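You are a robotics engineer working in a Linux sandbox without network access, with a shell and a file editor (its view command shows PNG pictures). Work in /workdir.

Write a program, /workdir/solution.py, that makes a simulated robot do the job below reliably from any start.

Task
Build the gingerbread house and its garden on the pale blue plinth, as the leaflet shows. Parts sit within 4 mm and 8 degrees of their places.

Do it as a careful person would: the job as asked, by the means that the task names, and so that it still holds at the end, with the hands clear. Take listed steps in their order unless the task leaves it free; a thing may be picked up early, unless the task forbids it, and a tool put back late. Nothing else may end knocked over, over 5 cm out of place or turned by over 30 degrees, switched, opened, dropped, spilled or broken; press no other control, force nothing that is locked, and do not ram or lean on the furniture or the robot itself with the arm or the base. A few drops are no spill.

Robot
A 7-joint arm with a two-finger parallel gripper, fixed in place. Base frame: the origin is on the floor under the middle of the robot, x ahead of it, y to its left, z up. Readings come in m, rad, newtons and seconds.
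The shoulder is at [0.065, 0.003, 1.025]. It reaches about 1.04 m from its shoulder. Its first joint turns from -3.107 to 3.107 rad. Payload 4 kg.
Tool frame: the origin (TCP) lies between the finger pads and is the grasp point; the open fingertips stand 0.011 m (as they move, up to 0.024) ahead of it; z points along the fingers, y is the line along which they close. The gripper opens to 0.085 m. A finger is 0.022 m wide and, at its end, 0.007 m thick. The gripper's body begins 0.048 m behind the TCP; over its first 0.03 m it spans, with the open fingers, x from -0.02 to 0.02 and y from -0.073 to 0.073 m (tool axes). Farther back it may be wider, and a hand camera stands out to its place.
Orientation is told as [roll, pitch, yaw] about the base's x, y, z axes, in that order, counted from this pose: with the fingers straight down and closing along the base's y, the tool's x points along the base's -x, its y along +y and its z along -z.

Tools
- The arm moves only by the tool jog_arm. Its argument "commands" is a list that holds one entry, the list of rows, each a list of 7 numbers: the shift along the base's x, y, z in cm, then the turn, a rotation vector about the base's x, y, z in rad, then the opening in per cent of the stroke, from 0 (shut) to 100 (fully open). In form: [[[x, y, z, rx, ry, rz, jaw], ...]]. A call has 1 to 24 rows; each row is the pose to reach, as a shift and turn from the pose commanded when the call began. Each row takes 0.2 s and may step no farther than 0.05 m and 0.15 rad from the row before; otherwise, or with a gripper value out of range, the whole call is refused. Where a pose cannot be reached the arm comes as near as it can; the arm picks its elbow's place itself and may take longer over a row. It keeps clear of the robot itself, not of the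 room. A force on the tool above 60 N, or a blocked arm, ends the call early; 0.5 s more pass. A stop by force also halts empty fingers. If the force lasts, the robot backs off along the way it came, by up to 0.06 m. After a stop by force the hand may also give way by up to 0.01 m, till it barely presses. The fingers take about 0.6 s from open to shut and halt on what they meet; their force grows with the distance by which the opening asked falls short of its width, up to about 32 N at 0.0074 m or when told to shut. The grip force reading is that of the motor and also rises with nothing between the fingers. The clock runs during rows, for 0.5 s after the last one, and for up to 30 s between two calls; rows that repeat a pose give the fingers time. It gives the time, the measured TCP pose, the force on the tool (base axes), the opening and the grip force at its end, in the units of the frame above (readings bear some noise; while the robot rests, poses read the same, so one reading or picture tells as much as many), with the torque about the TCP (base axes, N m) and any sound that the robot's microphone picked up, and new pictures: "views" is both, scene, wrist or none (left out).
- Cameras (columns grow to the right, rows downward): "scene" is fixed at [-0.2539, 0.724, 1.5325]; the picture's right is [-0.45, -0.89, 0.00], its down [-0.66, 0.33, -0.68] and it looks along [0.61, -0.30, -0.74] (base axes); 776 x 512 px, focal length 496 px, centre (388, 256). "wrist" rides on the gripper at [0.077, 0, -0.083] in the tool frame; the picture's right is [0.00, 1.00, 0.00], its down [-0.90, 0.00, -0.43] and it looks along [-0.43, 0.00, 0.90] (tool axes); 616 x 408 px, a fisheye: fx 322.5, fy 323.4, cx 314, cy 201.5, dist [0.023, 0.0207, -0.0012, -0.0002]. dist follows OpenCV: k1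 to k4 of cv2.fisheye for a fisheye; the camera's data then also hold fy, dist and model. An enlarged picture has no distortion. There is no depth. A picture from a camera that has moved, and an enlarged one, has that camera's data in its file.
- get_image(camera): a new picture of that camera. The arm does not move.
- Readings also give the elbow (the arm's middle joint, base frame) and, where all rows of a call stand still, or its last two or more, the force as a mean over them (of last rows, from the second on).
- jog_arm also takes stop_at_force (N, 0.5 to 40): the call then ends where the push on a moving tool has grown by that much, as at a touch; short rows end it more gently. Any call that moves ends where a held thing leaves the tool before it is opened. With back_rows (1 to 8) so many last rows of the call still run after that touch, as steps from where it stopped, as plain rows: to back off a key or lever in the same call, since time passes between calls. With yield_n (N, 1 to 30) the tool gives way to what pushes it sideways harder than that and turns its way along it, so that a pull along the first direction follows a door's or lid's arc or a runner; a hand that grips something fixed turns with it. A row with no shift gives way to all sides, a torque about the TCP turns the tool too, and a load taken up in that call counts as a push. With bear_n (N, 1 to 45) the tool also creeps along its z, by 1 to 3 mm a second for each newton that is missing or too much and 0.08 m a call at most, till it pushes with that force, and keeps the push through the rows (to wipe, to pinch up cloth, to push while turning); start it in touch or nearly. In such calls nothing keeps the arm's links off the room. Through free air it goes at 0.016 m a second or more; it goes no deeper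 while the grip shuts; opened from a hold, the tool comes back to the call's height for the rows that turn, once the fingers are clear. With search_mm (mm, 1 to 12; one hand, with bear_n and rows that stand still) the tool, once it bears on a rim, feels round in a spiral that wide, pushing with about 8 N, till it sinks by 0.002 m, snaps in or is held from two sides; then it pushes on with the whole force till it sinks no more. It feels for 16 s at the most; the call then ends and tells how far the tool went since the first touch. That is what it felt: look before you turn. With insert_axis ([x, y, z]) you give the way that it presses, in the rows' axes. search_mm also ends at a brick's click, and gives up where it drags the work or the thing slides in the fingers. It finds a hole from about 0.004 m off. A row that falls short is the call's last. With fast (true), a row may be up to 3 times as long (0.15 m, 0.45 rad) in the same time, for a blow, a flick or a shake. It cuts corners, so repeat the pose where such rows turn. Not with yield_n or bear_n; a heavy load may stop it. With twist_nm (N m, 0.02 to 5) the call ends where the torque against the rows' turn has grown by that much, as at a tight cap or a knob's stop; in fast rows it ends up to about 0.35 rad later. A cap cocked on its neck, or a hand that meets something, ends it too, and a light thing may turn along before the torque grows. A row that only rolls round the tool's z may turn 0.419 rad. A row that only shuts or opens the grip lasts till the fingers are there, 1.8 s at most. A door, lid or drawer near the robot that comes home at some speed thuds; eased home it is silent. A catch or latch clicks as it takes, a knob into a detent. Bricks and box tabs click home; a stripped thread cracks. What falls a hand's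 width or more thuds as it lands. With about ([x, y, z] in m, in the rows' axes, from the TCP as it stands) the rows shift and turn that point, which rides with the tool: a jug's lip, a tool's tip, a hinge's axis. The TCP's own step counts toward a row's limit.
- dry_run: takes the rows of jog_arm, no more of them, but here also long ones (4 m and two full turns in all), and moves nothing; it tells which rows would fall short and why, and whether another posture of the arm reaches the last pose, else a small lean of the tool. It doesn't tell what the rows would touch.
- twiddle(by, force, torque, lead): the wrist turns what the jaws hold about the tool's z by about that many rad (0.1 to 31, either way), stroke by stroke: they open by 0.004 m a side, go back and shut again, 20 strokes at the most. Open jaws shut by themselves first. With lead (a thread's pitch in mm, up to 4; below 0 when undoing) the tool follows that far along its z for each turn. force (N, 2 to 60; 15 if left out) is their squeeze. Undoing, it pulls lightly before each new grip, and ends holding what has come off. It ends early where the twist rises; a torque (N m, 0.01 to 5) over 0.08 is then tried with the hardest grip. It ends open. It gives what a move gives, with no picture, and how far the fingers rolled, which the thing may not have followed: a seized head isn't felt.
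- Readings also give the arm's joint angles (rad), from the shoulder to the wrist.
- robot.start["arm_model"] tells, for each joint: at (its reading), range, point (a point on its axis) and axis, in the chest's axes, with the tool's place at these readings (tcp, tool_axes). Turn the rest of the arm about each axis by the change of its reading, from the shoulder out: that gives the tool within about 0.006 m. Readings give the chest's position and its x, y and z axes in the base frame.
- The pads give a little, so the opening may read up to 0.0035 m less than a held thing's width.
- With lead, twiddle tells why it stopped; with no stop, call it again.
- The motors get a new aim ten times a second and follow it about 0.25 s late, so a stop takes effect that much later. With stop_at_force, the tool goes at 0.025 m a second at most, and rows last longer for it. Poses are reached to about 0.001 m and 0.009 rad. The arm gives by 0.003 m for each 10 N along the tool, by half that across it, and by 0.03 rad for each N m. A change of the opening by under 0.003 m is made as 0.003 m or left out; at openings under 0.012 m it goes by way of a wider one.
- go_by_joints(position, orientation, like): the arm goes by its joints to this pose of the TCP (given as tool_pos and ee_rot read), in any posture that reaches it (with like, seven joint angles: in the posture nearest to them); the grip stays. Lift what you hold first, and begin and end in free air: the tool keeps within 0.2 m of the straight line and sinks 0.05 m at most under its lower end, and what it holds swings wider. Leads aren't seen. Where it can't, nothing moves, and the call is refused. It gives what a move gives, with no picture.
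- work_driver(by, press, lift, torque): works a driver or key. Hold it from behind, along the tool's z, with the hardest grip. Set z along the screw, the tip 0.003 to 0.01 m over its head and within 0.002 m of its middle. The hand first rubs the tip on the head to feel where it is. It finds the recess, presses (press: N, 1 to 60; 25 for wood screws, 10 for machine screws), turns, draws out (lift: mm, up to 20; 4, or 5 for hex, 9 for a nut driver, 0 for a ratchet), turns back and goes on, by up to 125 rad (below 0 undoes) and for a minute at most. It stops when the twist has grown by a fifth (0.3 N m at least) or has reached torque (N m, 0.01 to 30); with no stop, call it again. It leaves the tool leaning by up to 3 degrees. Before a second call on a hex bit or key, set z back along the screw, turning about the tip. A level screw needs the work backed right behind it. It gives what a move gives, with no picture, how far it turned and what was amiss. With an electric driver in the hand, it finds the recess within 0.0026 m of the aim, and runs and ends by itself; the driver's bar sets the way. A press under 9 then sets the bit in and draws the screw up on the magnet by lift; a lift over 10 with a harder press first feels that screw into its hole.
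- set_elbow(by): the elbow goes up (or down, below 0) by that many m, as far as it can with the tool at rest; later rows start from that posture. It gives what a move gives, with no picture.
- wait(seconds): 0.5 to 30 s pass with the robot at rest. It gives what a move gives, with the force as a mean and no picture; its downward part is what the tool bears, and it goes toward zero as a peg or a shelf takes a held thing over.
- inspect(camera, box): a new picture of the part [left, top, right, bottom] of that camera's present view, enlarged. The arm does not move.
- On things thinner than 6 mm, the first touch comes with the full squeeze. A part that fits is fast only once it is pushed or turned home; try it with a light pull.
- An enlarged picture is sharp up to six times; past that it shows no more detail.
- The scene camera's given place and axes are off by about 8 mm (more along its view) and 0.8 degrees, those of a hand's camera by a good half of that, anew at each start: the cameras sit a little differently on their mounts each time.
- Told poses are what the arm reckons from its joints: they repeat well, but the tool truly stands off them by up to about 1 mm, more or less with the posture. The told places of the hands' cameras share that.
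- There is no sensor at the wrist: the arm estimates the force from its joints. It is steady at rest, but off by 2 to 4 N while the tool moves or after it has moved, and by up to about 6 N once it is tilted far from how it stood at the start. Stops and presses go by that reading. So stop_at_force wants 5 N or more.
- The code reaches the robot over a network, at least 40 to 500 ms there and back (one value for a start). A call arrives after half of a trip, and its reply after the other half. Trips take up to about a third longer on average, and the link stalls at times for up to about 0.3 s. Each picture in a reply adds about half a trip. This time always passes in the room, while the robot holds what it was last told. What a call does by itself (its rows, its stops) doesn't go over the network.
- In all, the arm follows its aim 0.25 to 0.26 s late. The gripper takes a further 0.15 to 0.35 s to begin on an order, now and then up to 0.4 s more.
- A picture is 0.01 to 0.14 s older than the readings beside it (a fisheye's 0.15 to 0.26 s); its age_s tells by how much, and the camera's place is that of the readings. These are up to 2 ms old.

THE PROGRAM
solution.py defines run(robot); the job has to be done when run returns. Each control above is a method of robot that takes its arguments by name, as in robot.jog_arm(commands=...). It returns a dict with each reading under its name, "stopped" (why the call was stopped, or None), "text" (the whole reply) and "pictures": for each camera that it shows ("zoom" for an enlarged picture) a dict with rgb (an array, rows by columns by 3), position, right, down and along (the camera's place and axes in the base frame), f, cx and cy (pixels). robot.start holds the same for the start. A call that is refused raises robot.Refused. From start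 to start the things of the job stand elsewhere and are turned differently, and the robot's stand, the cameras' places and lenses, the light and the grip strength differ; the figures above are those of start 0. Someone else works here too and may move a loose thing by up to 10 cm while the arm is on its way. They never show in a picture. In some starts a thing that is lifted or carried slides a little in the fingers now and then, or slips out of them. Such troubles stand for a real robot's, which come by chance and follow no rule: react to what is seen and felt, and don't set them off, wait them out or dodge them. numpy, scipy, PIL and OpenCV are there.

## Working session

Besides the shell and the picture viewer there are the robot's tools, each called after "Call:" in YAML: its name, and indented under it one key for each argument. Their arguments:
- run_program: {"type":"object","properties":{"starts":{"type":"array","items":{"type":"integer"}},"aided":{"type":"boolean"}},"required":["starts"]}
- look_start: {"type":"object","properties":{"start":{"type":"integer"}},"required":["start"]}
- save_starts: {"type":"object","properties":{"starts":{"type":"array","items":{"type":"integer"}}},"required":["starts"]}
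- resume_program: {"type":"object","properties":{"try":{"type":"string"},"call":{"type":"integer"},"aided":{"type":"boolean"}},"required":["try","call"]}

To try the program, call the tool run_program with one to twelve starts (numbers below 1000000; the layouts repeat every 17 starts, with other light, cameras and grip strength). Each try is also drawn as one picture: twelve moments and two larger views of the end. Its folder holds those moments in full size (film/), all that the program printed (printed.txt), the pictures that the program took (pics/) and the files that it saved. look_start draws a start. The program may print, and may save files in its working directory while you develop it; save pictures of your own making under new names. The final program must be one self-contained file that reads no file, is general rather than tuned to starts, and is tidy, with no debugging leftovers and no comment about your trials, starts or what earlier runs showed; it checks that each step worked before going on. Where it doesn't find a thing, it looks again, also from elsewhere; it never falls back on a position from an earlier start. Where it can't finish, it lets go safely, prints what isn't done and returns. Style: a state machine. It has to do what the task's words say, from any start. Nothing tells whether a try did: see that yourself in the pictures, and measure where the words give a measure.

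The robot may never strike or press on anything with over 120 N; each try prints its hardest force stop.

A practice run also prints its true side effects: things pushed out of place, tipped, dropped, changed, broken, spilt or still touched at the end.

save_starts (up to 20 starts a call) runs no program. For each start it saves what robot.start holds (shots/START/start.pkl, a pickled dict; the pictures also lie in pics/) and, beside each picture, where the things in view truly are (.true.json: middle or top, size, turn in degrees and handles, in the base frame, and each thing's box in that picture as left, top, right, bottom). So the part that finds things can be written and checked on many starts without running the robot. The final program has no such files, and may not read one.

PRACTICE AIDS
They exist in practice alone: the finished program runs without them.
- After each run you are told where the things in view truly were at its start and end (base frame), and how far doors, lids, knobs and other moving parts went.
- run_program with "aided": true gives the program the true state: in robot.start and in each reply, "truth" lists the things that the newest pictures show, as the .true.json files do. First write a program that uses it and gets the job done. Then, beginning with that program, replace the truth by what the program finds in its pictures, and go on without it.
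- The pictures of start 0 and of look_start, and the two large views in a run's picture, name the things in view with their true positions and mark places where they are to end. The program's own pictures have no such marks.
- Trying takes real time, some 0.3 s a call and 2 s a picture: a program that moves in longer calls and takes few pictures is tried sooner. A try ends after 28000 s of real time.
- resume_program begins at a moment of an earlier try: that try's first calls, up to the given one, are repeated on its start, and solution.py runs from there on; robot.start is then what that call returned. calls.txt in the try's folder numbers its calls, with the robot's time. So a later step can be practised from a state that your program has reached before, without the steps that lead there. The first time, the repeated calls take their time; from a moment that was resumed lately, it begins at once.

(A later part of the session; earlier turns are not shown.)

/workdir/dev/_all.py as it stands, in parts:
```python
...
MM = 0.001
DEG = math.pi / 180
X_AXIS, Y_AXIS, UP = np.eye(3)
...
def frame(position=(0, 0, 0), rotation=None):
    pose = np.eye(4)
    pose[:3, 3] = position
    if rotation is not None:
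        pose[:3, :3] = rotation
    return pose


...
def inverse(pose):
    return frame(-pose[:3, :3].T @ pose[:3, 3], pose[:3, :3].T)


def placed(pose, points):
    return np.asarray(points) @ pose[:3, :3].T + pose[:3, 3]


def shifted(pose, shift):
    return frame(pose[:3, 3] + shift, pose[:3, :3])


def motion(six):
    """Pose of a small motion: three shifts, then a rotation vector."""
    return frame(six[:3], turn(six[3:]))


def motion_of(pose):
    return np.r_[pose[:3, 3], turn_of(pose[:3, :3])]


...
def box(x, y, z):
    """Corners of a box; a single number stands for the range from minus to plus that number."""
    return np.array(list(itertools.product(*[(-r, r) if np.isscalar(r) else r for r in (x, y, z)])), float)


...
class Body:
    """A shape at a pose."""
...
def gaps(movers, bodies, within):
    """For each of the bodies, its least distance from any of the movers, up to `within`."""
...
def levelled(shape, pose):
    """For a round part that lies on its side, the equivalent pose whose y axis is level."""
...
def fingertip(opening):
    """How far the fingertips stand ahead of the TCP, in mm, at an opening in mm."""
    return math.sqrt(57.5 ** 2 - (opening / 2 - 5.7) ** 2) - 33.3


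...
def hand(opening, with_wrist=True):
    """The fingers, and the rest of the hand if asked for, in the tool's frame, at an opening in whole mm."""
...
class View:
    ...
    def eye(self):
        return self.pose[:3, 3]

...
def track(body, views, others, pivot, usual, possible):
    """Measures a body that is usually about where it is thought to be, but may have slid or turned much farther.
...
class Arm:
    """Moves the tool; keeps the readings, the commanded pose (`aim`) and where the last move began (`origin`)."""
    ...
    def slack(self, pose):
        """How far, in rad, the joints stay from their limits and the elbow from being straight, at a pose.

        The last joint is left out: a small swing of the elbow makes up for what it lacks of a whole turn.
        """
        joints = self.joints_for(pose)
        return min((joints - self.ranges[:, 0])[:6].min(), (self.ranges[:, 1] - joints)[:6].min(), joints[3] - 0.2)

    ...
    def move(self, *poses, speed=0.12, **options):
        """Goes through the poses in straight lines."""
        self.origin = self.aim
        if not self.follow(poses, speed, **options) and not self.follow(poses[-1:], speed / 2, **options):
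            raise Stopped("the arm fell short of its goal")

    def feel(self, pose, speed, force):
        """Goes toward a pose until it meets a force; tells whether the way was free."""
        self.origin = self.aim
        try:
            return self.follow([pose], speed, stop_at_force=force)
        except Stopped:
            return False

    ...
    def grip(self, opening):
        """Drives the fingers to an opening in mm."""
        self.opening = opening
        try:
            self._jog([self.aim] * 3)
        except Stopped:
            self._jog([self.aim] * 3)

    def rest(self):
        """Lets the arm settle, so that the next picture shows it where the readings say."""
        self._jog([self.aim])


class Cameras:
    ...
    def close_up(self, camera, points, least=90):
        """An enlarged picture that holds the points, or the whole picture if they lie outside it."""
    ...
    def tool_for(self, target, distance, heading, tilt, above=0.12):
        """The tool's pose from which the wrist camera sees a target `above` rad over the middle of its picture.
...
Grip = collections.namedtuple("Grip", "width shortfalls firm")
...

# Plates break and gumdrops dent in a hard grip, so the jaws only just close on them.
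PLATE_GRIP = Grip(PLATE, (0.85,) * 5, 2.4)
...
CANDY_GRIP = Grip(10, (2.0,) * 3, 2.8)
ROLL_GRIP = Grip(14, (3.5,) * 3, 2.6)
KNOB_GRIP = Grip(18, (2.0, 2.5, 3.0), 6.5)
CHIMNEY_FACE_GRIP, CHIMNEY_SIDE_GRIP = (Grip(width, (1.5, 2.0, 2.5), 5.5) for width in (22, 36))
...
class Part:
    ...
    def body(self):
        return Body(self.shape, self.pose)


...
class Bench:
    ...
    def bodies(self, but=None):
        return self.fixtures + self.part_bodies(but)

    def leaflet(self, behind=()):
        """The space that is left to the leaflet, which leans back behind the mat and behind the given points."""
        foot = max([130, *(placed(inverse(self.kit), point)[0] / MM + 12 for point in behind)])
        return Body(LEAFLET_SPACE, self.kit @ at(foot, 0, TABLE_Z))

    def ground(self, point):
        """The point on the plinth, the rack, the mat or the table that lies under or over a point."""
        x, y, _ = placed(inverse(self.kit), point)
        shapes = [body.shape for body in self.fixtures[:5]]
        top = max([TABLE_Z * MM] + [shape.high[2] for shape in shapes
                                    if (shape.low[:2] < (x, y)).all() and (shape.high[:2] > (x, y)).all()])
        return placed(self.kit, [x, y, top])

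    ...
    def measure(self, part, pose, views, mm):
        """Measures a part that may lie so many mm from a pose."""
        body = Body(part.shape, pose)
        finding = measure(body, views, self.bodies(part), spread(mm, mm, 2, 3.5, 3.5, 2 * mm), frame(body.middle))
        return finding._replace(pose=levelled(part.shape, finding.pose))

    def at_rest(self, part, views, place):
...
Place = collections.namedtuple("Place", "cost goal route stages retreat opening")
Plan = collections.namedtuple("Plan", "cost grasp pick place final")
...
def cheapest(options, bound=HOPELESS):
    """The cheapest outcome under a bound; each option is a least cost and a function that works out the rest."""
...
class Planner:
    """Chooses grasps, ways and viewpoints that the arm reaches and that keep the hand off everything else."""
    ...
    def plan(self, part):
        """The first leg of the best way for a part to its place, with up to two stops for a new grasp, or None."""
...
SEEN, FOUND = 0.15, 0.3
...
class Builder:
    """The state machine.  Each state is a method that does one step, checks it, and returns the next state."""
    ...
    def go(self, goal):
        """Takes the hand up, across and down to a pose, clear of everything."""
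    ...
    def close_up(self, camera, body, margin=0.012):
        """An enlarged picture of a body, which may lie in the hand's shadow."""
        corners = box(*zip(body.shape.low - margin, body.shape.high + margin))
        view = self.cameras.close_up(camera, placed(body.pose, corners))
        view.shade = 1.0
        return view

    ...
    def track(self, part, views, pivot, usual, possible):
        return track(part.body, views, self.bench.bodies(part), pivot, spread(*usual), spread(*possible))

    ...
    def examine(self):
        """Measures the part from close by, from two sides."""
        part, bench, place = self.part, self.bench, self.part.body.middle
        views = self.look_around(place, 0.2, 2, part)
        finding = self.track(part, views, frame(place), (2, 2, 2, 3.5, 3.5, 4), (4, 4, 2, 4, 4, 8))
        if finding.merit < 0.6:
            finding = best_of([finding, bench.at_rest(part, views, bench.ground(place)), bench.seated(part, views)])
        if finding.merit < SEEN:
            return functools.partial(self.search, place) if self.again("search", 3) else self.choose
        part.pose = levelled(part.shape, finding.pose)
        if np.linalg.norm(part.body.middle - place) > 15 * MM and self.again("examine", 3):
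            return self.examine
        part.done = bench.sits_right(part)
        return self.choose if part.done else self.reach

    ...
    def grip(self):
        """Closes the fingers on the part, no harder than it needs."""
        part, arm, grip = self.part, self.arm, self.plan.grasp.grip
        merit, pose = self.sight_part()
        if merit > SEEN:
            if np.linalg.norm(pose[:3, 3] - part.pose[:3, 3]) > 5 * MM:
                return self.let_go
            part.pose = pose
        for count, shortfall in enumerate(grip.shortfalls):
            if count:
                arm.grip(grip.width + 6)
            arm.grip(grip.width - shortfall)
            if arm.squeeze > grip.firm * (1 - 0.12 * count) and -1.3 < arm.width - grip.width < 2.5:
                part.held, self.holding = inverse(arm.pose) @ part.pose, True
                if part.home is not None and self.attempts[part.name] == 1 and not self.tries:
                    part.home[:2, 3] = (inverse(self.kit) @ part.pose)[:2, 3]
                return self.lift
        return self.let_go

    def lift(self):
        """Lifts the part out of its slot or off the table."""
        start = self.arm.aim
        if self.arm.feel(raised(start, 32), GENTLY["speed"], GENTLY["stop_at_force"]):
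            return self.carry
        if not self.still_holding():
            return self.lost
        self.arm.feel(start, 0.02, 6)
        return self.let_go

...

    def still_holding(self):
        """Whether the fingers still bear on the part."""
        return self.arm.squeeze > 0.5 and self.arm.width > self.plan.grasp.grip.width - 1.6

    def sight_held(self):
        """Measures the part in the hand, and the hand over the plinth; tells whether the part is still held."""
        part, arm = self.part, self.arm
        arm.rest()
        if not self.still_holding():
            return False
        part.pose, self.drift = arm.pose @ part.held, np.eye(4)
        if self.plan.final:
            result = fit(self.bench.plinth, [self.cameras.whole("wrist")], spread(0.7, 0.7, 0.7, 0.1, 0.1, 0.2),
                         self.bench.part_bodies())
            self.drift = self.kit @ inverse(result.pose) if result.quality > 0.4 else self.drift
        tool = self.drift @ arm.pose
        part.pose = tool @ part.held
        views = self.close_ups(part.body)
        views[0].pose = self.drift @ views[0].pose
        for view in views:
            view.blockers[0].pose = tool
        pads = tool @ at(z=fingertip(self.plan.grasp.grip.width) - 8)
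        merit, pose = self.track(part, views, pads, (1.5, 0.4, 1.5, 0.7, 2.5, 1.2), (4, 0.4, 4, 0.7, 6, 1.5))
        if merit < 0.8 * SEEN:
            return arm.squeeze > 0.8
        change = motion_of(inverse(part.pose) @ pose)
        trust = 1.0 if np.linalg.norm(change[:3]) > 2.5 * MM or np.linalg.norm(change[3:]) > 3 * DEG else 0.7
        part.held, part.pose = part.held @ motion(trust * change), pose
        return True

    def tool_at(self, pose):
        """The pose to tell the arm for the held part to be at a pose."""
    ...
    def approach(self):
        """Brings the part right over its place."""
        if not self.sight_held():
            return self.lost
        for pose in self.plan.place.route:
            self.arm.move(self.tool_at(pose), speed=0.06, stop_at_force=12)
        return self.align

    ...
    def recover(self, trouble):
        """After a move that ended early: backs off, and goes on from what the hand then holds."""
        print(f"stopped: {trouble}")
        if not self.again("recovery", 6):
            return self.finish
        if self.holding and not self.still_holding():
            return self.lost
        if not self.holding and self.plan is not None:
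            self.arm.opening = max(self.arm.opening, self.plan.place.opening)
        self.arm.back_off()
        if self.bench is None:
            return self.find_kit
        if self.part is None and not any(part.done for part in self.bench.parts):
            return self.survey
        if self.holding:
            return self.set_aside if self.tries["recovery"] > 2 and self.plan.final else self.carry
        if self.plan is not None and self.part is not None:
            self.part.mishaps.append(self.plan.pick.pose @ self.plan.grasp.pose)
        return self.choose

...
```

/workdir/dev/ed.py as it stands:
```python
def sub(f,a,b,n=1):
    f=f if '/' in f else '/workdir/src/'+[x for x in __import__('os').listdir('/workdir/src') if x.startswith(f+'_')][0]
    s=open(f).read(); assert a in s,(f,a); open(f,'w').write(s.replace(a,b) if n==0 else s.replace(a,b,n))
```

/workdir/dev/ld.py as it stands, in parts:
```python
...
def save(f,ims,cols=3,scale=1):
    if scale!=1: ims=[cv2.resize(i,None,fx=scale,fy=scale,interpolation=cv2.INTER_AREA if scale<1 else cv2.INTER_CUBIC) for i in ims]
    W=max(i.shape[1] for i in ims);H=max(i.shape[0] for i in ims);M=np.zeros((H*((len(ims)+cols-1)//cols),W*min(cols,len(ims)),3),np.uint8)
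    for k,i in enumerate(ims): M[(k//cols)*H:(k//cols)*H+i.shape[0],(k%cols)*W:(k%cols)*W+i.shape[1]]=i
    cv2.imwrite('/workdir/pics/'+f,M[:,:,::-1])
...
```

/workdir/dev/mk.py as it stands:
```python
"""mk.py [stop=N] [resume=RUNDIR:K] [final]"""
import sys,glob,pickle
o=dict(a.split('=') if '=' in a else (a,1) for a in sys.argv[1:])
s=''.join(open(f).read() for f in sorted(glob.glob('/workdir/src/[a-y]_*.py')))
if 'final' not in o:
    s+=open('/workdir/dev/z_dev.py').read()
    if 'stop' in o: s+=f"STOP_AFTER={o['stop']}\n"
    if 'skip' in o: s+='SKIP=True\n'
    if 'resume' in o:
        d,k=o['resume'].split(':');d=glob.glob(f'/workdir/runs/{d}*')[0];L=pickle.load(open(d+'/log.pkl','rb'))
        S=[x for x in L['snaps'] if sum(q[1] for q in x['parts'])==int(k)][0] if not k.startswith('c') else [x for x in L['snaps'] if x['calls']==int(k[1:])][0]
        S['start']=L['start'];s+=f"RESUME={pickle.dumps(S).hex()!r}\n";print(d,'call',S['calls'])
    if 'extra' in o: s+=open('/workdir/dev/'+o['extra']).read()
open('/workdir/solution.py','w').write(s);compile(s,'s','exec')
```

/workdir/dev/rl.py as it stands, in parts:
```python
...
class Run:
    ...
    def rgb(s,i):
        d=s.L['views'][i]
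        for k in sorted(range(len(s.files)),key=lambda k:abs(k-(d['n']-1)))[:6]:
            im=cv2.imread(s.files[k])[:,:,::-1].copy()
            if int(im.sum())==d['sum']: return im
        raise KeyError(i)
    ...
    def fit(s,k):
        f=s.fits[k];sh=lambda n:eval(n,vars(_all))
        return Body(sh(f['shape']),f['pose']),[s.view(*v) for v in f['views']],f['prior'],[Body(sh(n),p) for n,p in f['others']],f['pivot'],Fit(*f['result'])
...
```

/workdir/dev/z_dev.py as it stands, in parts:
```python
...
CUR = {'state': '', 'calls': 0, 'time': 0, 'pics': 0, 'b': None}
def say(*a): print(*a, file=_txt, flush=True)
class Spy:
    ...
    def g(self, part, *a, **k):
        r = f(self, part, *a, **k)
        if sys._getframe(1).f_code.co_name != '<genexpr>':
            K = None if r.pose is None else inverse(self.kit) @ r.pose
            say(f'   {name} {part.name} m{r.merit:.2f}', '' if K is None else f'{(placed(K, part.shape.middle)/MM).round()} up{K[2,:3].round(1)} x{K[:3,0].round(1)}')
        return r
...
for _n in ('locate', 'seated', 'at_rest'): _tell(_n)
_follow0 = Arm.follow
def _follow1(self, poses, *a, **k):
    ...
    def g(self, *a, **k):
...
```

```bash
cd /workdir/dev && cat > x_roll.py <<'EOF'
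_parts0=parts_in_order
def parts_in_order():
    P=_parts0()
    for p in P: p.done = p.name not in ('ridge roll',)
    return P
def _g(self):
    a=self.arm; p=self.part; K=inverse(self.kit); say('SWEEP',(placed(K,p.body.middle)/MM).round(1))
    base=a.aim; g=self.bench.ground(p.body.middle)[2]
    tip=placed(base,[0,0,fingertip(14)*MM])[2]
    for h in (2.0,4.0,6.5):
        a.move(shifted(base,(g+h*MM-tip)*UP),speed=.02,stop_at_force=8)
        s=f'SWEEP h{h} F{a.force.round(0)}'
        for ask in (13.4,12.9,12.4,11.9,11.5,11.2,10.9):
            s+=f' |{ask}:'
            for k in range(2):
                a.grip(ask); s+=f' {a.width:.1f}/{a.squeeze:.1f}'
                a.grip(20+k*.37)
        say(s)
    a.grip(26); a.move(shifted(a.aim,60*MM*UP))
    V=[]
    for hd in (0,180,90):
        for tilt in (0.8,):
            ax=math.atan2(p.pose[1,1],p.pose[0,1])
            for d in (.16,):
                t=self.cameras.tool_for(p.body.middle,d,ax+hd*DEG,tilt)
                if a.slack(t)>.1 and gaps([Body(hand(26),t)],self.bench.bodies()+[self.bench.leaflet([p.body.middle])],.01).min()>=.01:
                    self.go(t);a.rest();V.append(self.close_up('wrist',p.body))
    f=self.track(p,V,frame(p.body.middle),(2,2,3,2,2,2),(3,3,3,3,3,3)); say('SWEEP',len(V),(placed(K,f.pose[:3,3])/MM).round(1))
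    self.part.done=True
    return self.finish
Builder.grip=_g
def _pl(self,part):
    def work_out(grasp, least):
        pick=self.pick(part,part.pose,grasp,45-least)
        return pick and Plan(least+pick.cost,grasp,pick,Place(0,part.pose,[],(),None,0),False)
    return cheapest([(g.cost,functools.partial(work_out,g)) for g in part.kind.grasps])
Planner.plan=_pl
EOF
python mk.py extra=x_roll.py; grep -h "locate ridge" ../runs/020*/log.txt
```

```text
   locate ridge roll m0.60 [ -55. -236.  -10.] up[0. 0. 1.] x[0. 1. 0.]
   locate ridge roll m0.50 [ -55. -235.   -9.] up[-0.  0.  1.] x[ 0.  1. -0.]
   locate ridge roll m0.53 [-156. -427.  -11.] up[ 0.1 -0.   1. ] x[-0.5  0.9  0.1]
   locate ridge roll m0.51 [ -55. -235.   -9.] up[0. 0. 1.] x[0. 1. 0.]
   locate ridge roll m0.42 [ 200. -299.  -16.] up[ 0. -0.  1.] x[-0.2 -1.   0. ]
   locate ridge roll m0.55 [ -55. -235.   -9.] up[0. 0. 1.] x[0. 1. 0.]
```

Call:
run_program:
  starts: [34,36]

```text
start 34: the program ran to its end; ended at 280 s after 152 calls; force stops 0; side effects: none; picture: runs/021_start34/film.png
truly, at the start (base frame, m): candy stick middle [0.064, 0.629, 0.76], turned -45.0 degrees; window gable middle [0.315, 0.675, 0.781], turned -45.0 degrees; side wall middle [0.226, 0.764, 0.762], turned -45.0 degrees; side wall middle [0.194, 0.732, 0.762], turned -45.0 degrees; chocolate chimney middle [0.649, 0.088, 0.742], turned -57.0 degrees; door gable middle [0.283, 0.643, 0.781], turned -45.0 degrees; dark tree half middle [0.156, 0.707, 0.76], turned -45.0 degrees; dark tree half middle [0.216, 0.647, 0.76], turned -45.0 degrees; biscuit door middle [0.276, 0.587, 0.755], turned -45.0 degrees; gingerbread figure middle [0.244, 0.555, 0.763], turned -45.0 degrees; wafer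 fence middle [0.124, 0.675, 0.749], turned -45.0 degrees; wafer fence middle [0.184, 0.615, 0.749], turned -45.0 degrees; light tree half middle [0.467, 0.212, 0.759], turned -45.0 degrees; roof panel middle [0.614, 0.356, 0.736], turned 113.0 degrees; gumdrop middle [0.004, 0.57, 0.729], turned -45.0 degrees; light tree half middle [0.527, 0.152, 0.759], turned -45.0 degrees
truly, at the end (base frame, m): candy stick middle [0.064, 0.629, 0.76], turned -45.0 degrees; window gable middle [0.315, 0.675, 0.781], turned -45.0 degrees; side wall middle [0.226, 0.764, 0.762], turned -45.0 degrees; side wall middle [0.194, 0.732, 0.762], turned -45.0 degrees; chocolate chimney middle [0.649, 0.088, 0.742], turned -57.0 degrees; door gable middle [0.283, 0.643, 0.781], turned -45.0 degrees; dark tree half middle [0.156, 0.707, 0.76], turned -45.0 degrees; dark tree half middle [0.216, 0.647, 0.76], turned -45.0 degrees; biscuit door middle [0.276, 0.587, 0.755], turned -45.0 degrees; gingerbread figure middle [0.244, 0.555, 0.763], turned -45.0 degrees; wafer fence middle [0.124, 0.675, 0.749], turned -45.0 degrees; wafer fence middle [0.184, 0.615, 0.749], turned -45.0 degrees; light tree half middle [0.467, 0.212, 0.759], turned -45.0 degrees; roof panel middle [0.614, 0.356, 0.736], turned 113.0 degrees; gumdrop middle [0.004, 0.57, 0.729], turned -45.0 degrees; light tree half middle [0.527, 0.152, 0.759], turned -45.0 degrees
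the house and its garden are built

start 36: the program ran to its end; ended at 466 s after 271 calls; force stops 0; side effects: none; picture: runs/021_start36/film.png
truly, at the start (base frame, m): candy stick middle [0.028, 0.665, 0.76], turned -45.0 degrees; window gable middle [0.279, 0.711, 0.781], turned -45.0 degrees; side wall middle [0.191, 0.799, 0.762], turned -45.0 degrees; side wall middle [0.159, 0.767, 0.762], turned -45.0 degrees; chocolate chimney middle [0.547, 0.238, 0.745], turned 53.0 degrees; door gable middle [0.248, 0.679, 0.781], turned -45.0 degrees; dark tree half middle [0.12, 0.742, 0.76], turned -45.0 degrees; dark tree half middle [0.18, 0.682, 0.76], turned -45.0 degrees; biscuit door middle [0.241, 0.622, 0.755], turned -45.0 degrees; gingerbread figure middle [0.209, 0.59, 0.763], turned -45.0 degrees; wafer fence middle [0.089, 0.711, 0.749], turned -45.0 degrees; wafer fence middle [0.149, 0.651, 0.749], turned -45.0 degrees; light tree half middle [0.431, 0.247, 0.759], turned -45.0 degrees; roof panel middle [0.603, 0.382, 0.736], turned 126.0 degrees; gumdrop middle [0.042, 0.698, 0.74], turned 160.0 degrees; light tree half middle [0.491, 0.187, 0.759], turned -45.0 degrees
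truly, at the end (base frame, m): candy stick middle [0.028, 0.665, 0.76], turned -45.0 degrees; window gable middle [0.279, 0.711, 0.781], turned -45.0 degrees; side wall middle [0.191, 0.799, 0.762], turned -45.0 degrees; side wall middle [0.159, 0.767, 0.762], turned -45.0 degrees; chocolate chimney middle [0.547, 0.238, 0.745], turned 53.0 degrees; door gable middle [0.248, 0.679, 0.781], turned -45.0 degrees; dark tree half middle [0.12, 0.742, 0.76], turned -45.0 degrees; dark tree half middle [0.18, 0.682, 0.76], turned -45.0 degrees; biscuit door middle [0.241, 0.622, 0.755], turned -45.0 degrees; gingerbread figure middle [0.209, 0.59, 0.763], turned -45.0 degrees; wafer fence middle [0.089, 0.711, 0.749], turned -45.0 degrees; wafer fence middle [0.149, 0.651, 0.749], turned -45.0 degrees; light tree half middle [0.431, 0.247, 0.759], turned -45.0 degrees; roof panel middle [0.603, 0.382, 0.736], turned 126.0 degrees; gumdrop middle [0.042, 0.698, 0.74], turned 160.0 degrees; light tree half middle [0.492, 0.187, 0.759], turned -45.0 degrees
stopped: the arm fell short of its goal
stopped: the arm fell short of its goal
stopped: stopped in row 5: the force on the tool changed by as much as was asked; the commanded pose now lies on the row's line, as far along as the tool got
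stopped: the arm fell short of its goal
stopped: the arm fell short of its goal
stopped: the arm fell short of its goal
the house and its garden are built
```

```bash
cd /workdir/dev && grep -h -E "SWEEP|SHORT|STOPPED|examine ROLL" ../runs/021*/log.txt | cut -c1-260
```

```text
   fit12 examine ROLL m0.54 d[0.4 0.3 1.7][0.1 0.5 0.3]
SWEEP [ -56.5 -234.8   -8.5]
   STOPPED jog_arm stopped in row 3: the held thing left the tool; the commanded pose is  [0.5384, 0.2335, 0.7519] [-0.3, 0.7, 2.1] 0.0124 0.1
SWEEP h2.0 F[-0.  1.  2.] |13.4: 13.5/0.1 13.5/0.1 |12.9: 13.2/0.9 13.5/0.6 |12.4: 12.7/1.1 12.4/0.1 |11.9: 11.1/0.1 11.1/0.0 |11.5: 11.1/0.1 11.1/0.0 |11.2: 11.1/0.1 11.1/0.0 |10.9: 10.8/0.3 10.8/0.1
SWEEP h4.0 F[0. 1. 1.] |13.4: 13.5/0.0 13.5/0.1 |12.9: 12.7/0.1 12.7/0.1 |12.4: 12.7/0.0 12.7/0.0 |11.9: 11.6/0.0 11.6/0.0 |11.5: 11.6/0.0 11.9/0.1 |11.2: 10.8/0.0 10.8/0.1 |10.9: 10.8/0.0 10.8/0.1
SWEEP h6.5 F[-0.  1. -0.] |13.4: 14.0/0.0 14.0/0.0 |12.9: 12.7/0.1 12.7/0.1 |12.4: 12.7/0.1 12.7/0.2 |11.9: 11.9/0.0 11.9/0.1 |11.5: 11.9/0.1 11.9/0.1 |11.2: 10.8/0.1 10.8/0.0 |10.9: 10.8/0.0 10.8/0.0
SWEEP 3 [ -56.5 -235.1   -9.5]
   fit11 examine ROLL m0.48 d[ 2.1 -0.1  2.2][-1.9 -0.   0.1]
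SWEEP [-156.4 -425.2   -8.7]
   SHORT [-0.    -0.    -0.003  0.006  0.004  0.002] [-0.01  0.9  -0.18  1.51  0.13  0.83 -0.48] [ 0.1   0.89  0.    1.51 -0.06  0.83 -0.34]
   SHORT [ 0.    -0.002 -0.003  0.001  0.003  0.001] [-0.    0.9  -0.17  1.5   0.13  0.84 -0.48] [ 0.1   0.89  0.    1.51 -0.05  0.83 -0.35]
   SHORT [-0.     0.002  0.006 -0.006 -0.004 -0.004] [-0.    0.9  -0.17  1.5   0.13  0.85 -0.48] [ 0.1   0.89  0.    1.51 -0.04  0.84 -0.34]
   fit13 examine ROLL m0.53 d[-0.2 -0.2 -0.1][-0.1 -0.5 -0. ]
SWEEP [-155.6 -425.3   -8.7]
   SHORT [ 0.     0.001 -0.003 -0.005  0.     0.003] [-0.03  0.9  -0.22  1.52  0.19  0.82  2.61] [ 0.1   0.88  0.    1.53 -0.05  0.81  2.79]
   SHORT [-0.     0.    -0.003 -0.004  0.    -0.01 ] [-0.03  0.9  -0.22  1.52  0.19  0.82  2.62] [ 0.1   0.88  0.    1.53 -0.05  0.81  2.8 ]
   SHORT [ 0.    -0.001  0.006  0.009  0.003  0.002] [-0.03  0.9  -0.22  1.52  0.2   0.83  2.61] [ 0.1   0.88  0.    1.53 -0.04  0.82  2.79]
   fit15 examine ROLL m0.57 d[0.7 0.1 2.5][-7.  -1.8 -0.4]
SWEEP [-156.5 -425.6   -6.3]
   STOPPED jog_arm stopped in row 5: the force on the tool changed by as much as was aske [0.5625, 0.0617, 0.7506] [-1.8, -1.6, 0.4] 0.0268 0.0
   fit17 examine ROLL m0.52 d[-0.2 -0.1 -2.2][-0.2 -1.6 -0.1]
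SWEEP [-155.7 -425.3   -8.5]
   SHORT [-0.     0.001 -0.004 -0.002 -0.005  0.002] [-0.01  0.82 -0.26  1.76  0.49  0.52  2.28] [0.16 0.79 0.   1.77 0.11 0.47 2.6 ]
   SHORT [-0.001  0.002 -0.003 -0.009  0.002 -0.002] [-0.02  0.82 -0.27  1.75  0.48  0.52  2.3 ] [0.15 0.79 0.   1.76 0.09 0.48 2.63]
   SHORT [ 0.    -0.001  0.006  0.004 -0.002  0.004] [-0.02  0.82 -0.26  1.76  0.48  0.52  2.29] [0.15 0.79 0.   1.77 0.1  0.47 2.62]
   fit19 examine ROLL m0.62 d[ 0.1 -0.5 -0.8][-1.3 -0.6  0.1]
SWEEP [-156.1 -425.7   -9.1]
   SHORT [-0.     0.    -0.003  0.007 -0.003 -0.001] [ 0.15  1.03  0.2   1.23 -0.29  1.21 -0.15] [ 0.05  1.03  0.    1.22 -0.12  1.18 -0.27]
   SHORT [-0.    -0.001 -0.003  0.007  0.002 -0.003] [ 0.15  1.03  0.2   1.23 -0.29  1.2  -0.15] [ 0.05  1.03  0.    1.23 -0.12  1.18 -0.27]
   SHORT [ 0.001  0.001  0.005 -0.009  0.003  0.008] [ 0.16  1.02  0.21  1.25 -0.28  1.19 -0.16] [ 0.06  1.02  0.    1.24 -0.11  1.17 -0.29]
   fit21 examine ROLL m0.50 d[0.7 0.3 0.2][-0.3  0.4  0. ]
SWEEP [-155.5 -425.8   -8.8]
   SHORT [ 0.001 -0.    -0.003 -0.003  0.    -0.005] [-0.03  1.03 -0.17  1.24  0.04  1.16  2.76] [ 0.06  1.02  0.    1.25 -0.11  1.16  2.87]
   SHORT [ 0.     0.001 -0.003 -0.008 -0.001 -0.006] [-0.03  1.03 -0.18  1.24  0.04  1.15  2.76] [ 0.06  1.02  0.    1.25 -0.11  1.16  2.87]
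   SHORT [-0.001 -0.001  0.006  0.008 -0.005  0.007] [-0.03  1.02 -0.17  1.25  0.05  1.15  2.75] [ 0.06  1.01  0.    1.26 -0.1   1.15  2.86]
   fit23 examine ROLL m0.55 d[1.2 0.1 2.6][ 1.7 -1.6 -0.2]
SWEEP [-156.3 -426.4   -6.3]
   SHORT [-0.001  0.    -0.003  0.    -0.001 -0.   ] [ 0.12  1.05  0.16  1.19 -0.24  1.24 -0.18] [ 0.05  1.05  0.    1.19 -0.11  1.22 -0.27]
   STOPPED jog_arm stopped in row 3: the held thing left the tool; the commanded pose is  [0.576, 0.0605, 0.7483] [0.5, -0.6, -2.5] 0.0128 0.1
   STOPPED jog_arm stopped in row 3: the held thing left the tool; the commanded pose is  [0.576, 0.0605, 0.7484] [0.1, -0.6, -2.5] 0.0108 0.1
SWEEP h2.0 F[-3. -1.  9.] |13.4: 14.4/1.0 13.7/0.4 |12.9: 13.1/0.8 13.1/0.3 |12.4: 12.8/0.8 12.8/0.0 |11.9: 12.1/0.5 12.4/0.1 |11.5: 11.5/1.1 12.1/1.1 |11.2: 11.5/1.2 12.1/0.6 |10.9: 11.5/1.0 11.2/0.4
   STOPPED jog_arm stopped in row 3: the held thing left the tool; the commanded pose is  [0.574, 0.0577, 0.748] [0.7, -1.2, 1.1] 0.0157 0.1
   STOPPED jog_arm stopped in row 3: the held thing left the tool; the commanded pose is  [0.5736, 0.0571, 0.7477] [2.1, 0.9, -1.2] 0.0144 1.8
SWEEP h4.0 F[ 2. -1.  3.] |13.4: 13.1/0.5 13.7/0.3 |12.9: 13.1/0.6 13.7/0.5 |12.4: 12.8/1.0 12.8/0.6 |11.9: 12.4/1.2 12.4/0.5 |11.5: 12.1/0.9 11.5/0.6 |11.2: 11.5/0.4 11.5/0.4 |10.9: 11.2/1.1 11.5/0.8
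SWEEP h6.5 F[ 1. -2. -0.] |13.4: 13.7/0.0 13.7/0.1 |12.9: 13.7/0.1 12.4/0.0 |12.4: 12.4/0.0 12.4/0.0 |11.9: 11.5/0.3 11.5/0.1 |11.5: 11.5/0.1 11.5/0.0 |11.2: 11.5/0.2 11.5/0.0 |10.9: 11.2/1.2 11.5/0.5
SWEEP 3 [-158.  -427.8  -10.8]
```

```bash
cd /workdir/dev && grep -h "sight_held ROLL" ../runs/017_start21/log.txt | cut -c1-40 | head -3; python - <<'EOF'
from rl import *
R=Run('017_start21');ks=[k for k,f in enumerate(R.fits) if f['shape']=='ROLL' and f['who']=='sight_held']
ims=[]
b,V,prior,O,pv,r=R.fit(ks[0])
for v in V: ims.append(cv2.resize(v.rgb,(640,int(640*v.rgb.shape[0]/v.rgb.shape[1]))))
save('m.png',ims,2)
print((inverse(V[0].blockers[0].pose)@r.pose)[:3,3]/MM, fingertip(12))
EOF
grep -h -B1 -A12 "reach ridge" ../runs/01[5-9]*/log.txt | grep -E "carry|approach|align|insert|release" | awk '{print $4,$5,$6}' | tr '\n' ';'
```

```text
   fit83 sight_held ROLL q0.51 L340 d[-0
   fit85 sight_held ROLL q0.54 L340 d[-0
   fit87 sight_held ROLL q0.51 L338 d[-0
[-1.05729009 -0.23488901 20.44412638] 24.199217385978393
carry w11.9 g3.6;approach w11.6 g3.8;align w11.6 g3.8;carry w11.5 g4.1;approach w11.5 g4.5;align w11.5 g4.4;carry w11.5 g3.9;approach w11.5 g4.7;align w11.5 g4.3;carry w12.0 g2.9;approach w12.0 g2.9;align w12.0 g2.8;carry w12.0 g3.1;approach w12.0 g3.5;align w12.0 g4.0;carry w12.1 g3.0;approach w12.1 g3.1;align w12.1 g3.0;carry w11.9 g3.7;approach w11.9 g3.9;align w11.9 g3.1;
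```

View /workdir/pics/m.png

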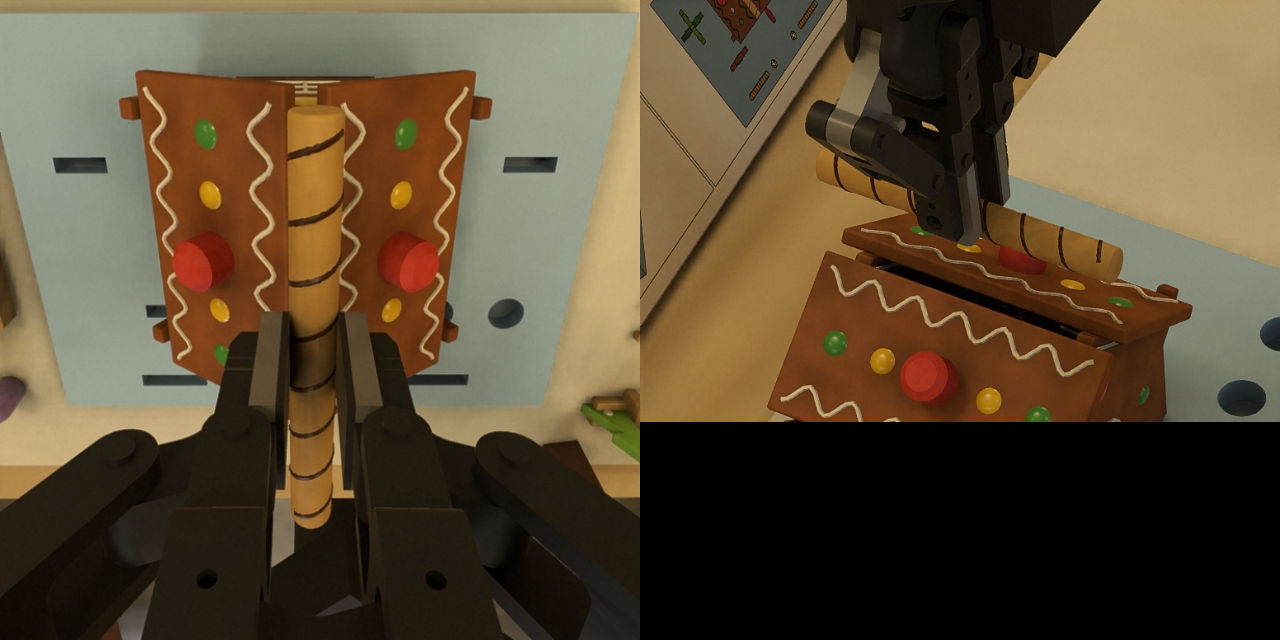

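```bash
cd /workdir/dev && python - <<'EOF'
s=open('x_roll.py').read()
a=s.index('    for h in (2.0');b=s.index('    self.part.done=True')
s=s[:a]+'''    a.move(shifted(base,(g+2.5*MM-tip)*UP),speed=.02,stop_at_force=8)
    ims=[]
    for ask in (13.4,12.4,11.5,10.5,10.5,10.5,12.4,9.8):
        a.grip(ask); s=f'SWEEP {ask}: {a.width:.1f}/{a.squeeze:.1f}'
        for k in range(3): a.rest(); s+=f' {a.width:.1f}/{a.squeeze:.1f}'
        say(s)
        v=self.cameras.close_up('wrist',placed(a.pose,box(14,16,(10,28))*MM)); ims.append(cv2.resize(v.rgb,(400,400)))
        a.grip(21)
    cv2.imwrite('sweep.png',np.vstack([np.hstack(ims[:4]),np.hstack(ims[4:])])[:,:,::-1])
    a.grip(26); a.move(shifted(a.aim,60*MM*UP))
'''+s[b:]
open('x_roll.py','w').write(s)
EOF
python mk.py extra=x_roll.py
```

```text
(no output)
```

Call:
run_program:
  starts: [34]

```text
start 34: the program ran to its end; ended at 174 s after 106 calls; force stops 0; side effects: none; picture: runs/022_start34/film.png
truly, at the start (base frame, m): candy stick middle [0.064, 0.629, 0.76], turned -45.0 degrees; window gable middle [0.315, 0.675, 0.781], turned -45.0 degrees; side wall middle [0.226, 0.764, 0.762], turned -45.0 degrees; side wall middle [0.194, 0.732, 0.762], turned -45.0 degrees; chocolate chimney middle [0.649, 0.088, 0.742], turned -57.0 degrees; door gable middle [0.283, 0.643, 0.781], turned -45.0 degrees; dark tree half middle [0.156, 0.707, 0.76], turned -45.0 degrees; dark tree half middle [0.216, 0.647, 0.76], turned -45.0 degrees; biscuit door middle [0.276, 0.587, 0.755], turned -45.0 degrees; gingerbread figure middle [0.244, 0.555, 0.763], turned -45.0 degrees; wafer fence middle [0.124, 0.675, 0.749], turned -45.0 degrees; wafer fence middle [0.184, 0.615, 0.749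], turned -45.0 degrees; light tree half middle [0.467, 0.212, 0.759], turned -45.0 degrees; roof panel middle [0.614, 0.356, 0.736], turned 113.0 degrees; gumdrop middle [0.004, 0.57, 0.729], turned -45.0 degrees; light tree half middle [0.527, 0.152, 0.759], turned -45.0 degrees
truly, at the end (base frame, m): candy stick middle [0.064, 0.629, 0.76], turned -45.0 degrees; window gable middle [0.315, 0.675, 0.781], turned -45.0 degrees; side wall middle [0.226, 0.764, 0.762], turned -45.0 degrees; side wall middle [0.194, 0.732, 0.762], turned -45.0 degrees; chocolate chimney middle [0.649, 0.088, 0.742], turned -57.0 degrees; door gable middle [0.283, 0.643, 0.781], turned -45.0 degrees; dark tree half middle [0.156, 0.707, 0.76], turned -45.0 degrees; dark tree half middle [0.216, 0.647, 0.76], turned -45.0 degrees; biscuit door middle [0.276, 0.587, 0.755], turned -45.0 degrees; gingerbread figure middle [0.244, 0.555, 0.763], turned -45.0 degrees; wafer fence middle [0.124, 0.675, 0.749], turned -45.0 degrees; wafer fence middle [0.184, 0.615, 0.749], turned -45.0 degrees; light tree half middle [0.467, 0.212, 0.759], turned -45.0 degrees; roof panel middle [0.614, 0.356, 0.736], turned 113.0 degrees; gumdrop middle [0.004, 0.57, 0.729], turned -45.0 degrees; light tree half middle [0.527, 0.152, 0.759], turned -45.0 degrees
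the house and its garden are built
```

```bash
cd /workdir/dev && grep -h -E "SWEEP|SHORT|STOPPED|examine ROLL" ../runs/022*/log.txt | cut -c1-200; cp ../runs/022*/sweep.png ../pics/m.png
```

```text
   fit12 examine ROLL m0.56 d[-0.1  0.2  1.8][-0.9  0.3  0.1]
SWEEP [ -54.7 -234.9   -8.5]
SWEEP 13.4: 13.5/0.0 13.5/0.1 13.5/0.1 13.5/0.0
SWEEP 12.4: 11.9/3.3 11.9/3.6 11.9/3.2 11.9/3.2
SWEEP 11.5: 12.4/2.1 12.4/1.7 12.4/1.6 12.4/1.1
SWEEP 10.5: 11.9/3.2 11.9/3.2 11.9/3.2 11.9/3.6
SWEEP 10.5: 11.9/2.8 11.9/2.8 11.9/2.5 11.9/2.9
SWEEP 10.5: 11.9/2.8 11.9/2.6 11.9/2.7 11.9/3.2
   STOPPED jog_arm stopped in row 3: the held thing left the tool; the commanded pose is  [0.5379, 0.2343, 0.7522] [-0.5, 0.1, 0.7] 0.0151 0.0
SWEEP 12.4: 12.4/0.0 12.4/0.1 12.4/0.0 12.4/0.0
SWEEP 9.8: 10.5/0.9 10.5/0.4 10.5/0.1 10.5/0.7
```

View /workdir/pics/m.png

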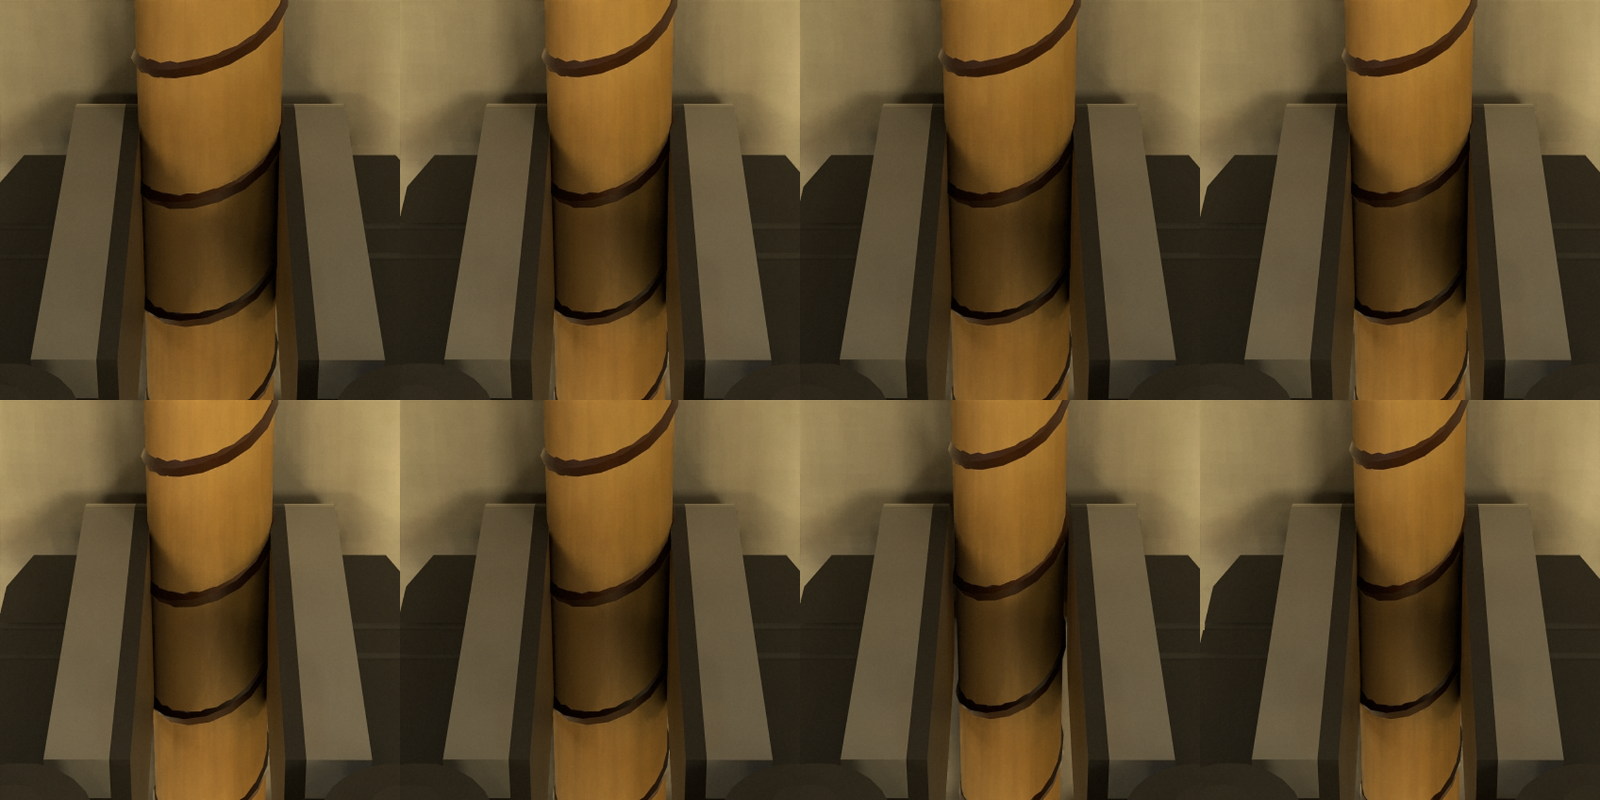

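```bash
cd /workdir/dev && python - <<'EOF'
from ed import sub
sub('f','''ROLL_GRIP = Grip(14, (3.5,) * 3, 2.6)
''','''ROLL_GRIP = Grip(12.5, (2.0,) * 2, 1.8)
''')
sub('f','''# Plates break and gumdrops dent in a hard grip, so the jaws only just close on them.''','''# Plates break and gumdrops dent in a hard grip, so the jaws only just close on them.  The wafer roll gives a little.''')
sub('f','''        return finding._replace(pose=levelled(part.shape, finding.pose))
''','''        return finding._replace(pose=self.settled(part.shape, finding.pose))

    def settled(self, shape, pose):
        """A measured pose, brought down onto the surface that the shape lies on, if it lies on one."""
        gap = gaps([Body(shape, pose)], self.fixtures[:5], 5 * MM).min()
        return levelled(shape, shifted(pose, -gap * UP) if abs(gap) < 4.5 * MM else pose)
''')
sub('i','''        part.pose = levelled(part.shape, finding.pose)
''','''        part.pose = bench.settled(part.shape, finding.pose)
''')
sub('i','''-1.3 < arm.width - grip.width < 2.5''','''-1.5 < arm.width - grip.width < 2.5''')
sub('i','''        if not self.still_holding():
            return self.lost
        self.arm.feel(start''','''        if not self.sight_held():
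            return self.lost
        self.arm.feel(start''')
sub('i','''    def still_holding(self):
        """Whether the fingers still bear on the part."""
        return self.arm.squeeze > 0.5 and self.arm.width > self.plan.grasp.grip.width - 1.6

''','')
sub('i','''        if not self.still_holding():
            return False
        part.pose, self.drift = arm.pose @ part.held, np.eye(4)
''','''        self.drift = np.eye(4)
''')
sub('i','''        if merit < 0.8 * SEEN:
            return arm.squeeze > 0.8
        change = motion_of(inverse(part.pose) @ pose)
        trust = 1.0 if np.linalg.norm(change[:3]) > 2.5 * MM or np.linalg.norm(change[3:]) > 3 * DEG else 0.7
        part.held, part.pose = part.held @ motion(trust * change), pose
        return True
''','''        change = motion_of(inverse(part.pose) @ pose)
        slid = np.linalg.norm(change[:3]) > 2.5 * MM or np.linalg.norm(change[3:]) > 3 * DEG
        if merit > 0.8 * SEEN:
            part.held, part.pose = part.held @ motion(change if slid else 0.7 * change), pose
        return arm.squeeze > 0.9 or merit > SEEN and (arm.squeeze > 0.4 or not slid)
''')
sub('i','''        if self.holding and not self.still_holding():''','''        if self.holding and not self.sight_held():''')
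z=open('z_dev.py').read()
z=z.replace("_follow0 = Arm.follow",'''_grip0 = Arm.grip
def _grip1(self, o):
    _grip0(self, o)
    if CUR['state'] == 'grip' and self.squeeze > .25: say(f'   ask {o:.1f} -> {self.width:.1f}/{self.squeeze:.1f}')
Arm.grip = _grip1
_follow0 = Arm.follow''')
open('z_dev.py','w').write(z)
EOF
python mk.py; cat > sm.sh <<'EOF'
#!/bin/bash
# sm.sh RUNPREFIX : the unusual events of each run
for d in /workdir/runs/$1*; do echo "== $(basename $d) $(tail -1 $d/calls.txt)"; awk '
/^\[/{st=$4; if($4=="reach"||$4=="examine"){p=$5" "$6" "$7; sub(/ w[0-9].*/,"",p)}}
/^\[/&&$4~/^(search|withdraw|let_go|lost|recover|set_aside|review)$/{printf "%s %s(%s); ",$1,$4,p}
/^\[/&&$4=="grip"&&/False$/{printf "%s detour(%s); ",$1,p}
/^\[/&&$4=="examine"&&prev=="choose"&&last~/done=False/&&prev2=="check"{printf "%s recheck(%s); ",$1,p}
/SOUND|REFUSED|SHORT|Traceback/{printf "%s(%s,%s); ",$1,st,p}
/^\[/{prev2=prev;prev=$4;last=$0}
END{print ""}' $d/log.txt | cut -c1-${2:-900}; done
EOF
chmod +x sm.sh; ./sm.sh 020 300
```

```text
== 020_start34 463 774.7 s set_elbow
[299 let_go(ridge roll); [321 let_go(ridge roll); [344 let_go(ridge roll); [367 let_go(ridge roll); [391 let_go(ridge roll); [414 let_go(ridge roll); [437 let_go(ridge roll); [459 let_go(ridge roll); 
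== 020_start35 450 670.1 s jog_arm
[294 let_go(ridge roll); [316 let_go(ridge roll); [336 let_go(ridge roll); [359 let_go(ridge roll); [381 let_go(ridge roll); [401 let_go(ridge roll); [424 let_go(ridge roll); [447 let_go(ridge roll); 
== 020_start36 517 816.4 s jog_arm
[169 detour(left wall); [356 let_go(ridge roll); [379 let_go(ridge roll); [402 let_go(ridge roll); [426 let_go(ridge roll); [448 let_go(ridge roll); [468 let_go(ridge roll); [492 let_go(ridge roll); [514 let_go(ridge roll); 
== 020_start38 476 701.1 s set_elbow
[314 let_go(ridge roll); [336 let_go(ridge roll); [360 let_go(ridge roll); [383 let_go(ridge roll); [407 let_go(ridge roll); [429 let_go(ridge roll); [450 let_go(ridge roll); [472 let_go(ridge roll); 
== 020_start40 437 866.1 s jog_arm
[293 let_go(ridge roll); [312 let_go(ridge roll); [332 let_go(ridge roll); [352 let_go(ridge roll); [374 let_go(ridge roll); [394 let_go(ridge roll); [414 let_go(ridge roll); [434 let_go(ridge roll); 
== 020_start41 501 809.5 s set_elbow
[109 recheck(window gable); [162 detour(left wall); [340 let_go(ridge roll); [362 let_go(ridge roll); [387 let_go(ridge roll); [409 let_go(ridge roll); [429 recover(ridge roll); [450 let_go(ridge roll); [473 let_go(ridge roll); [497 let_go(ridge roll); 
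```

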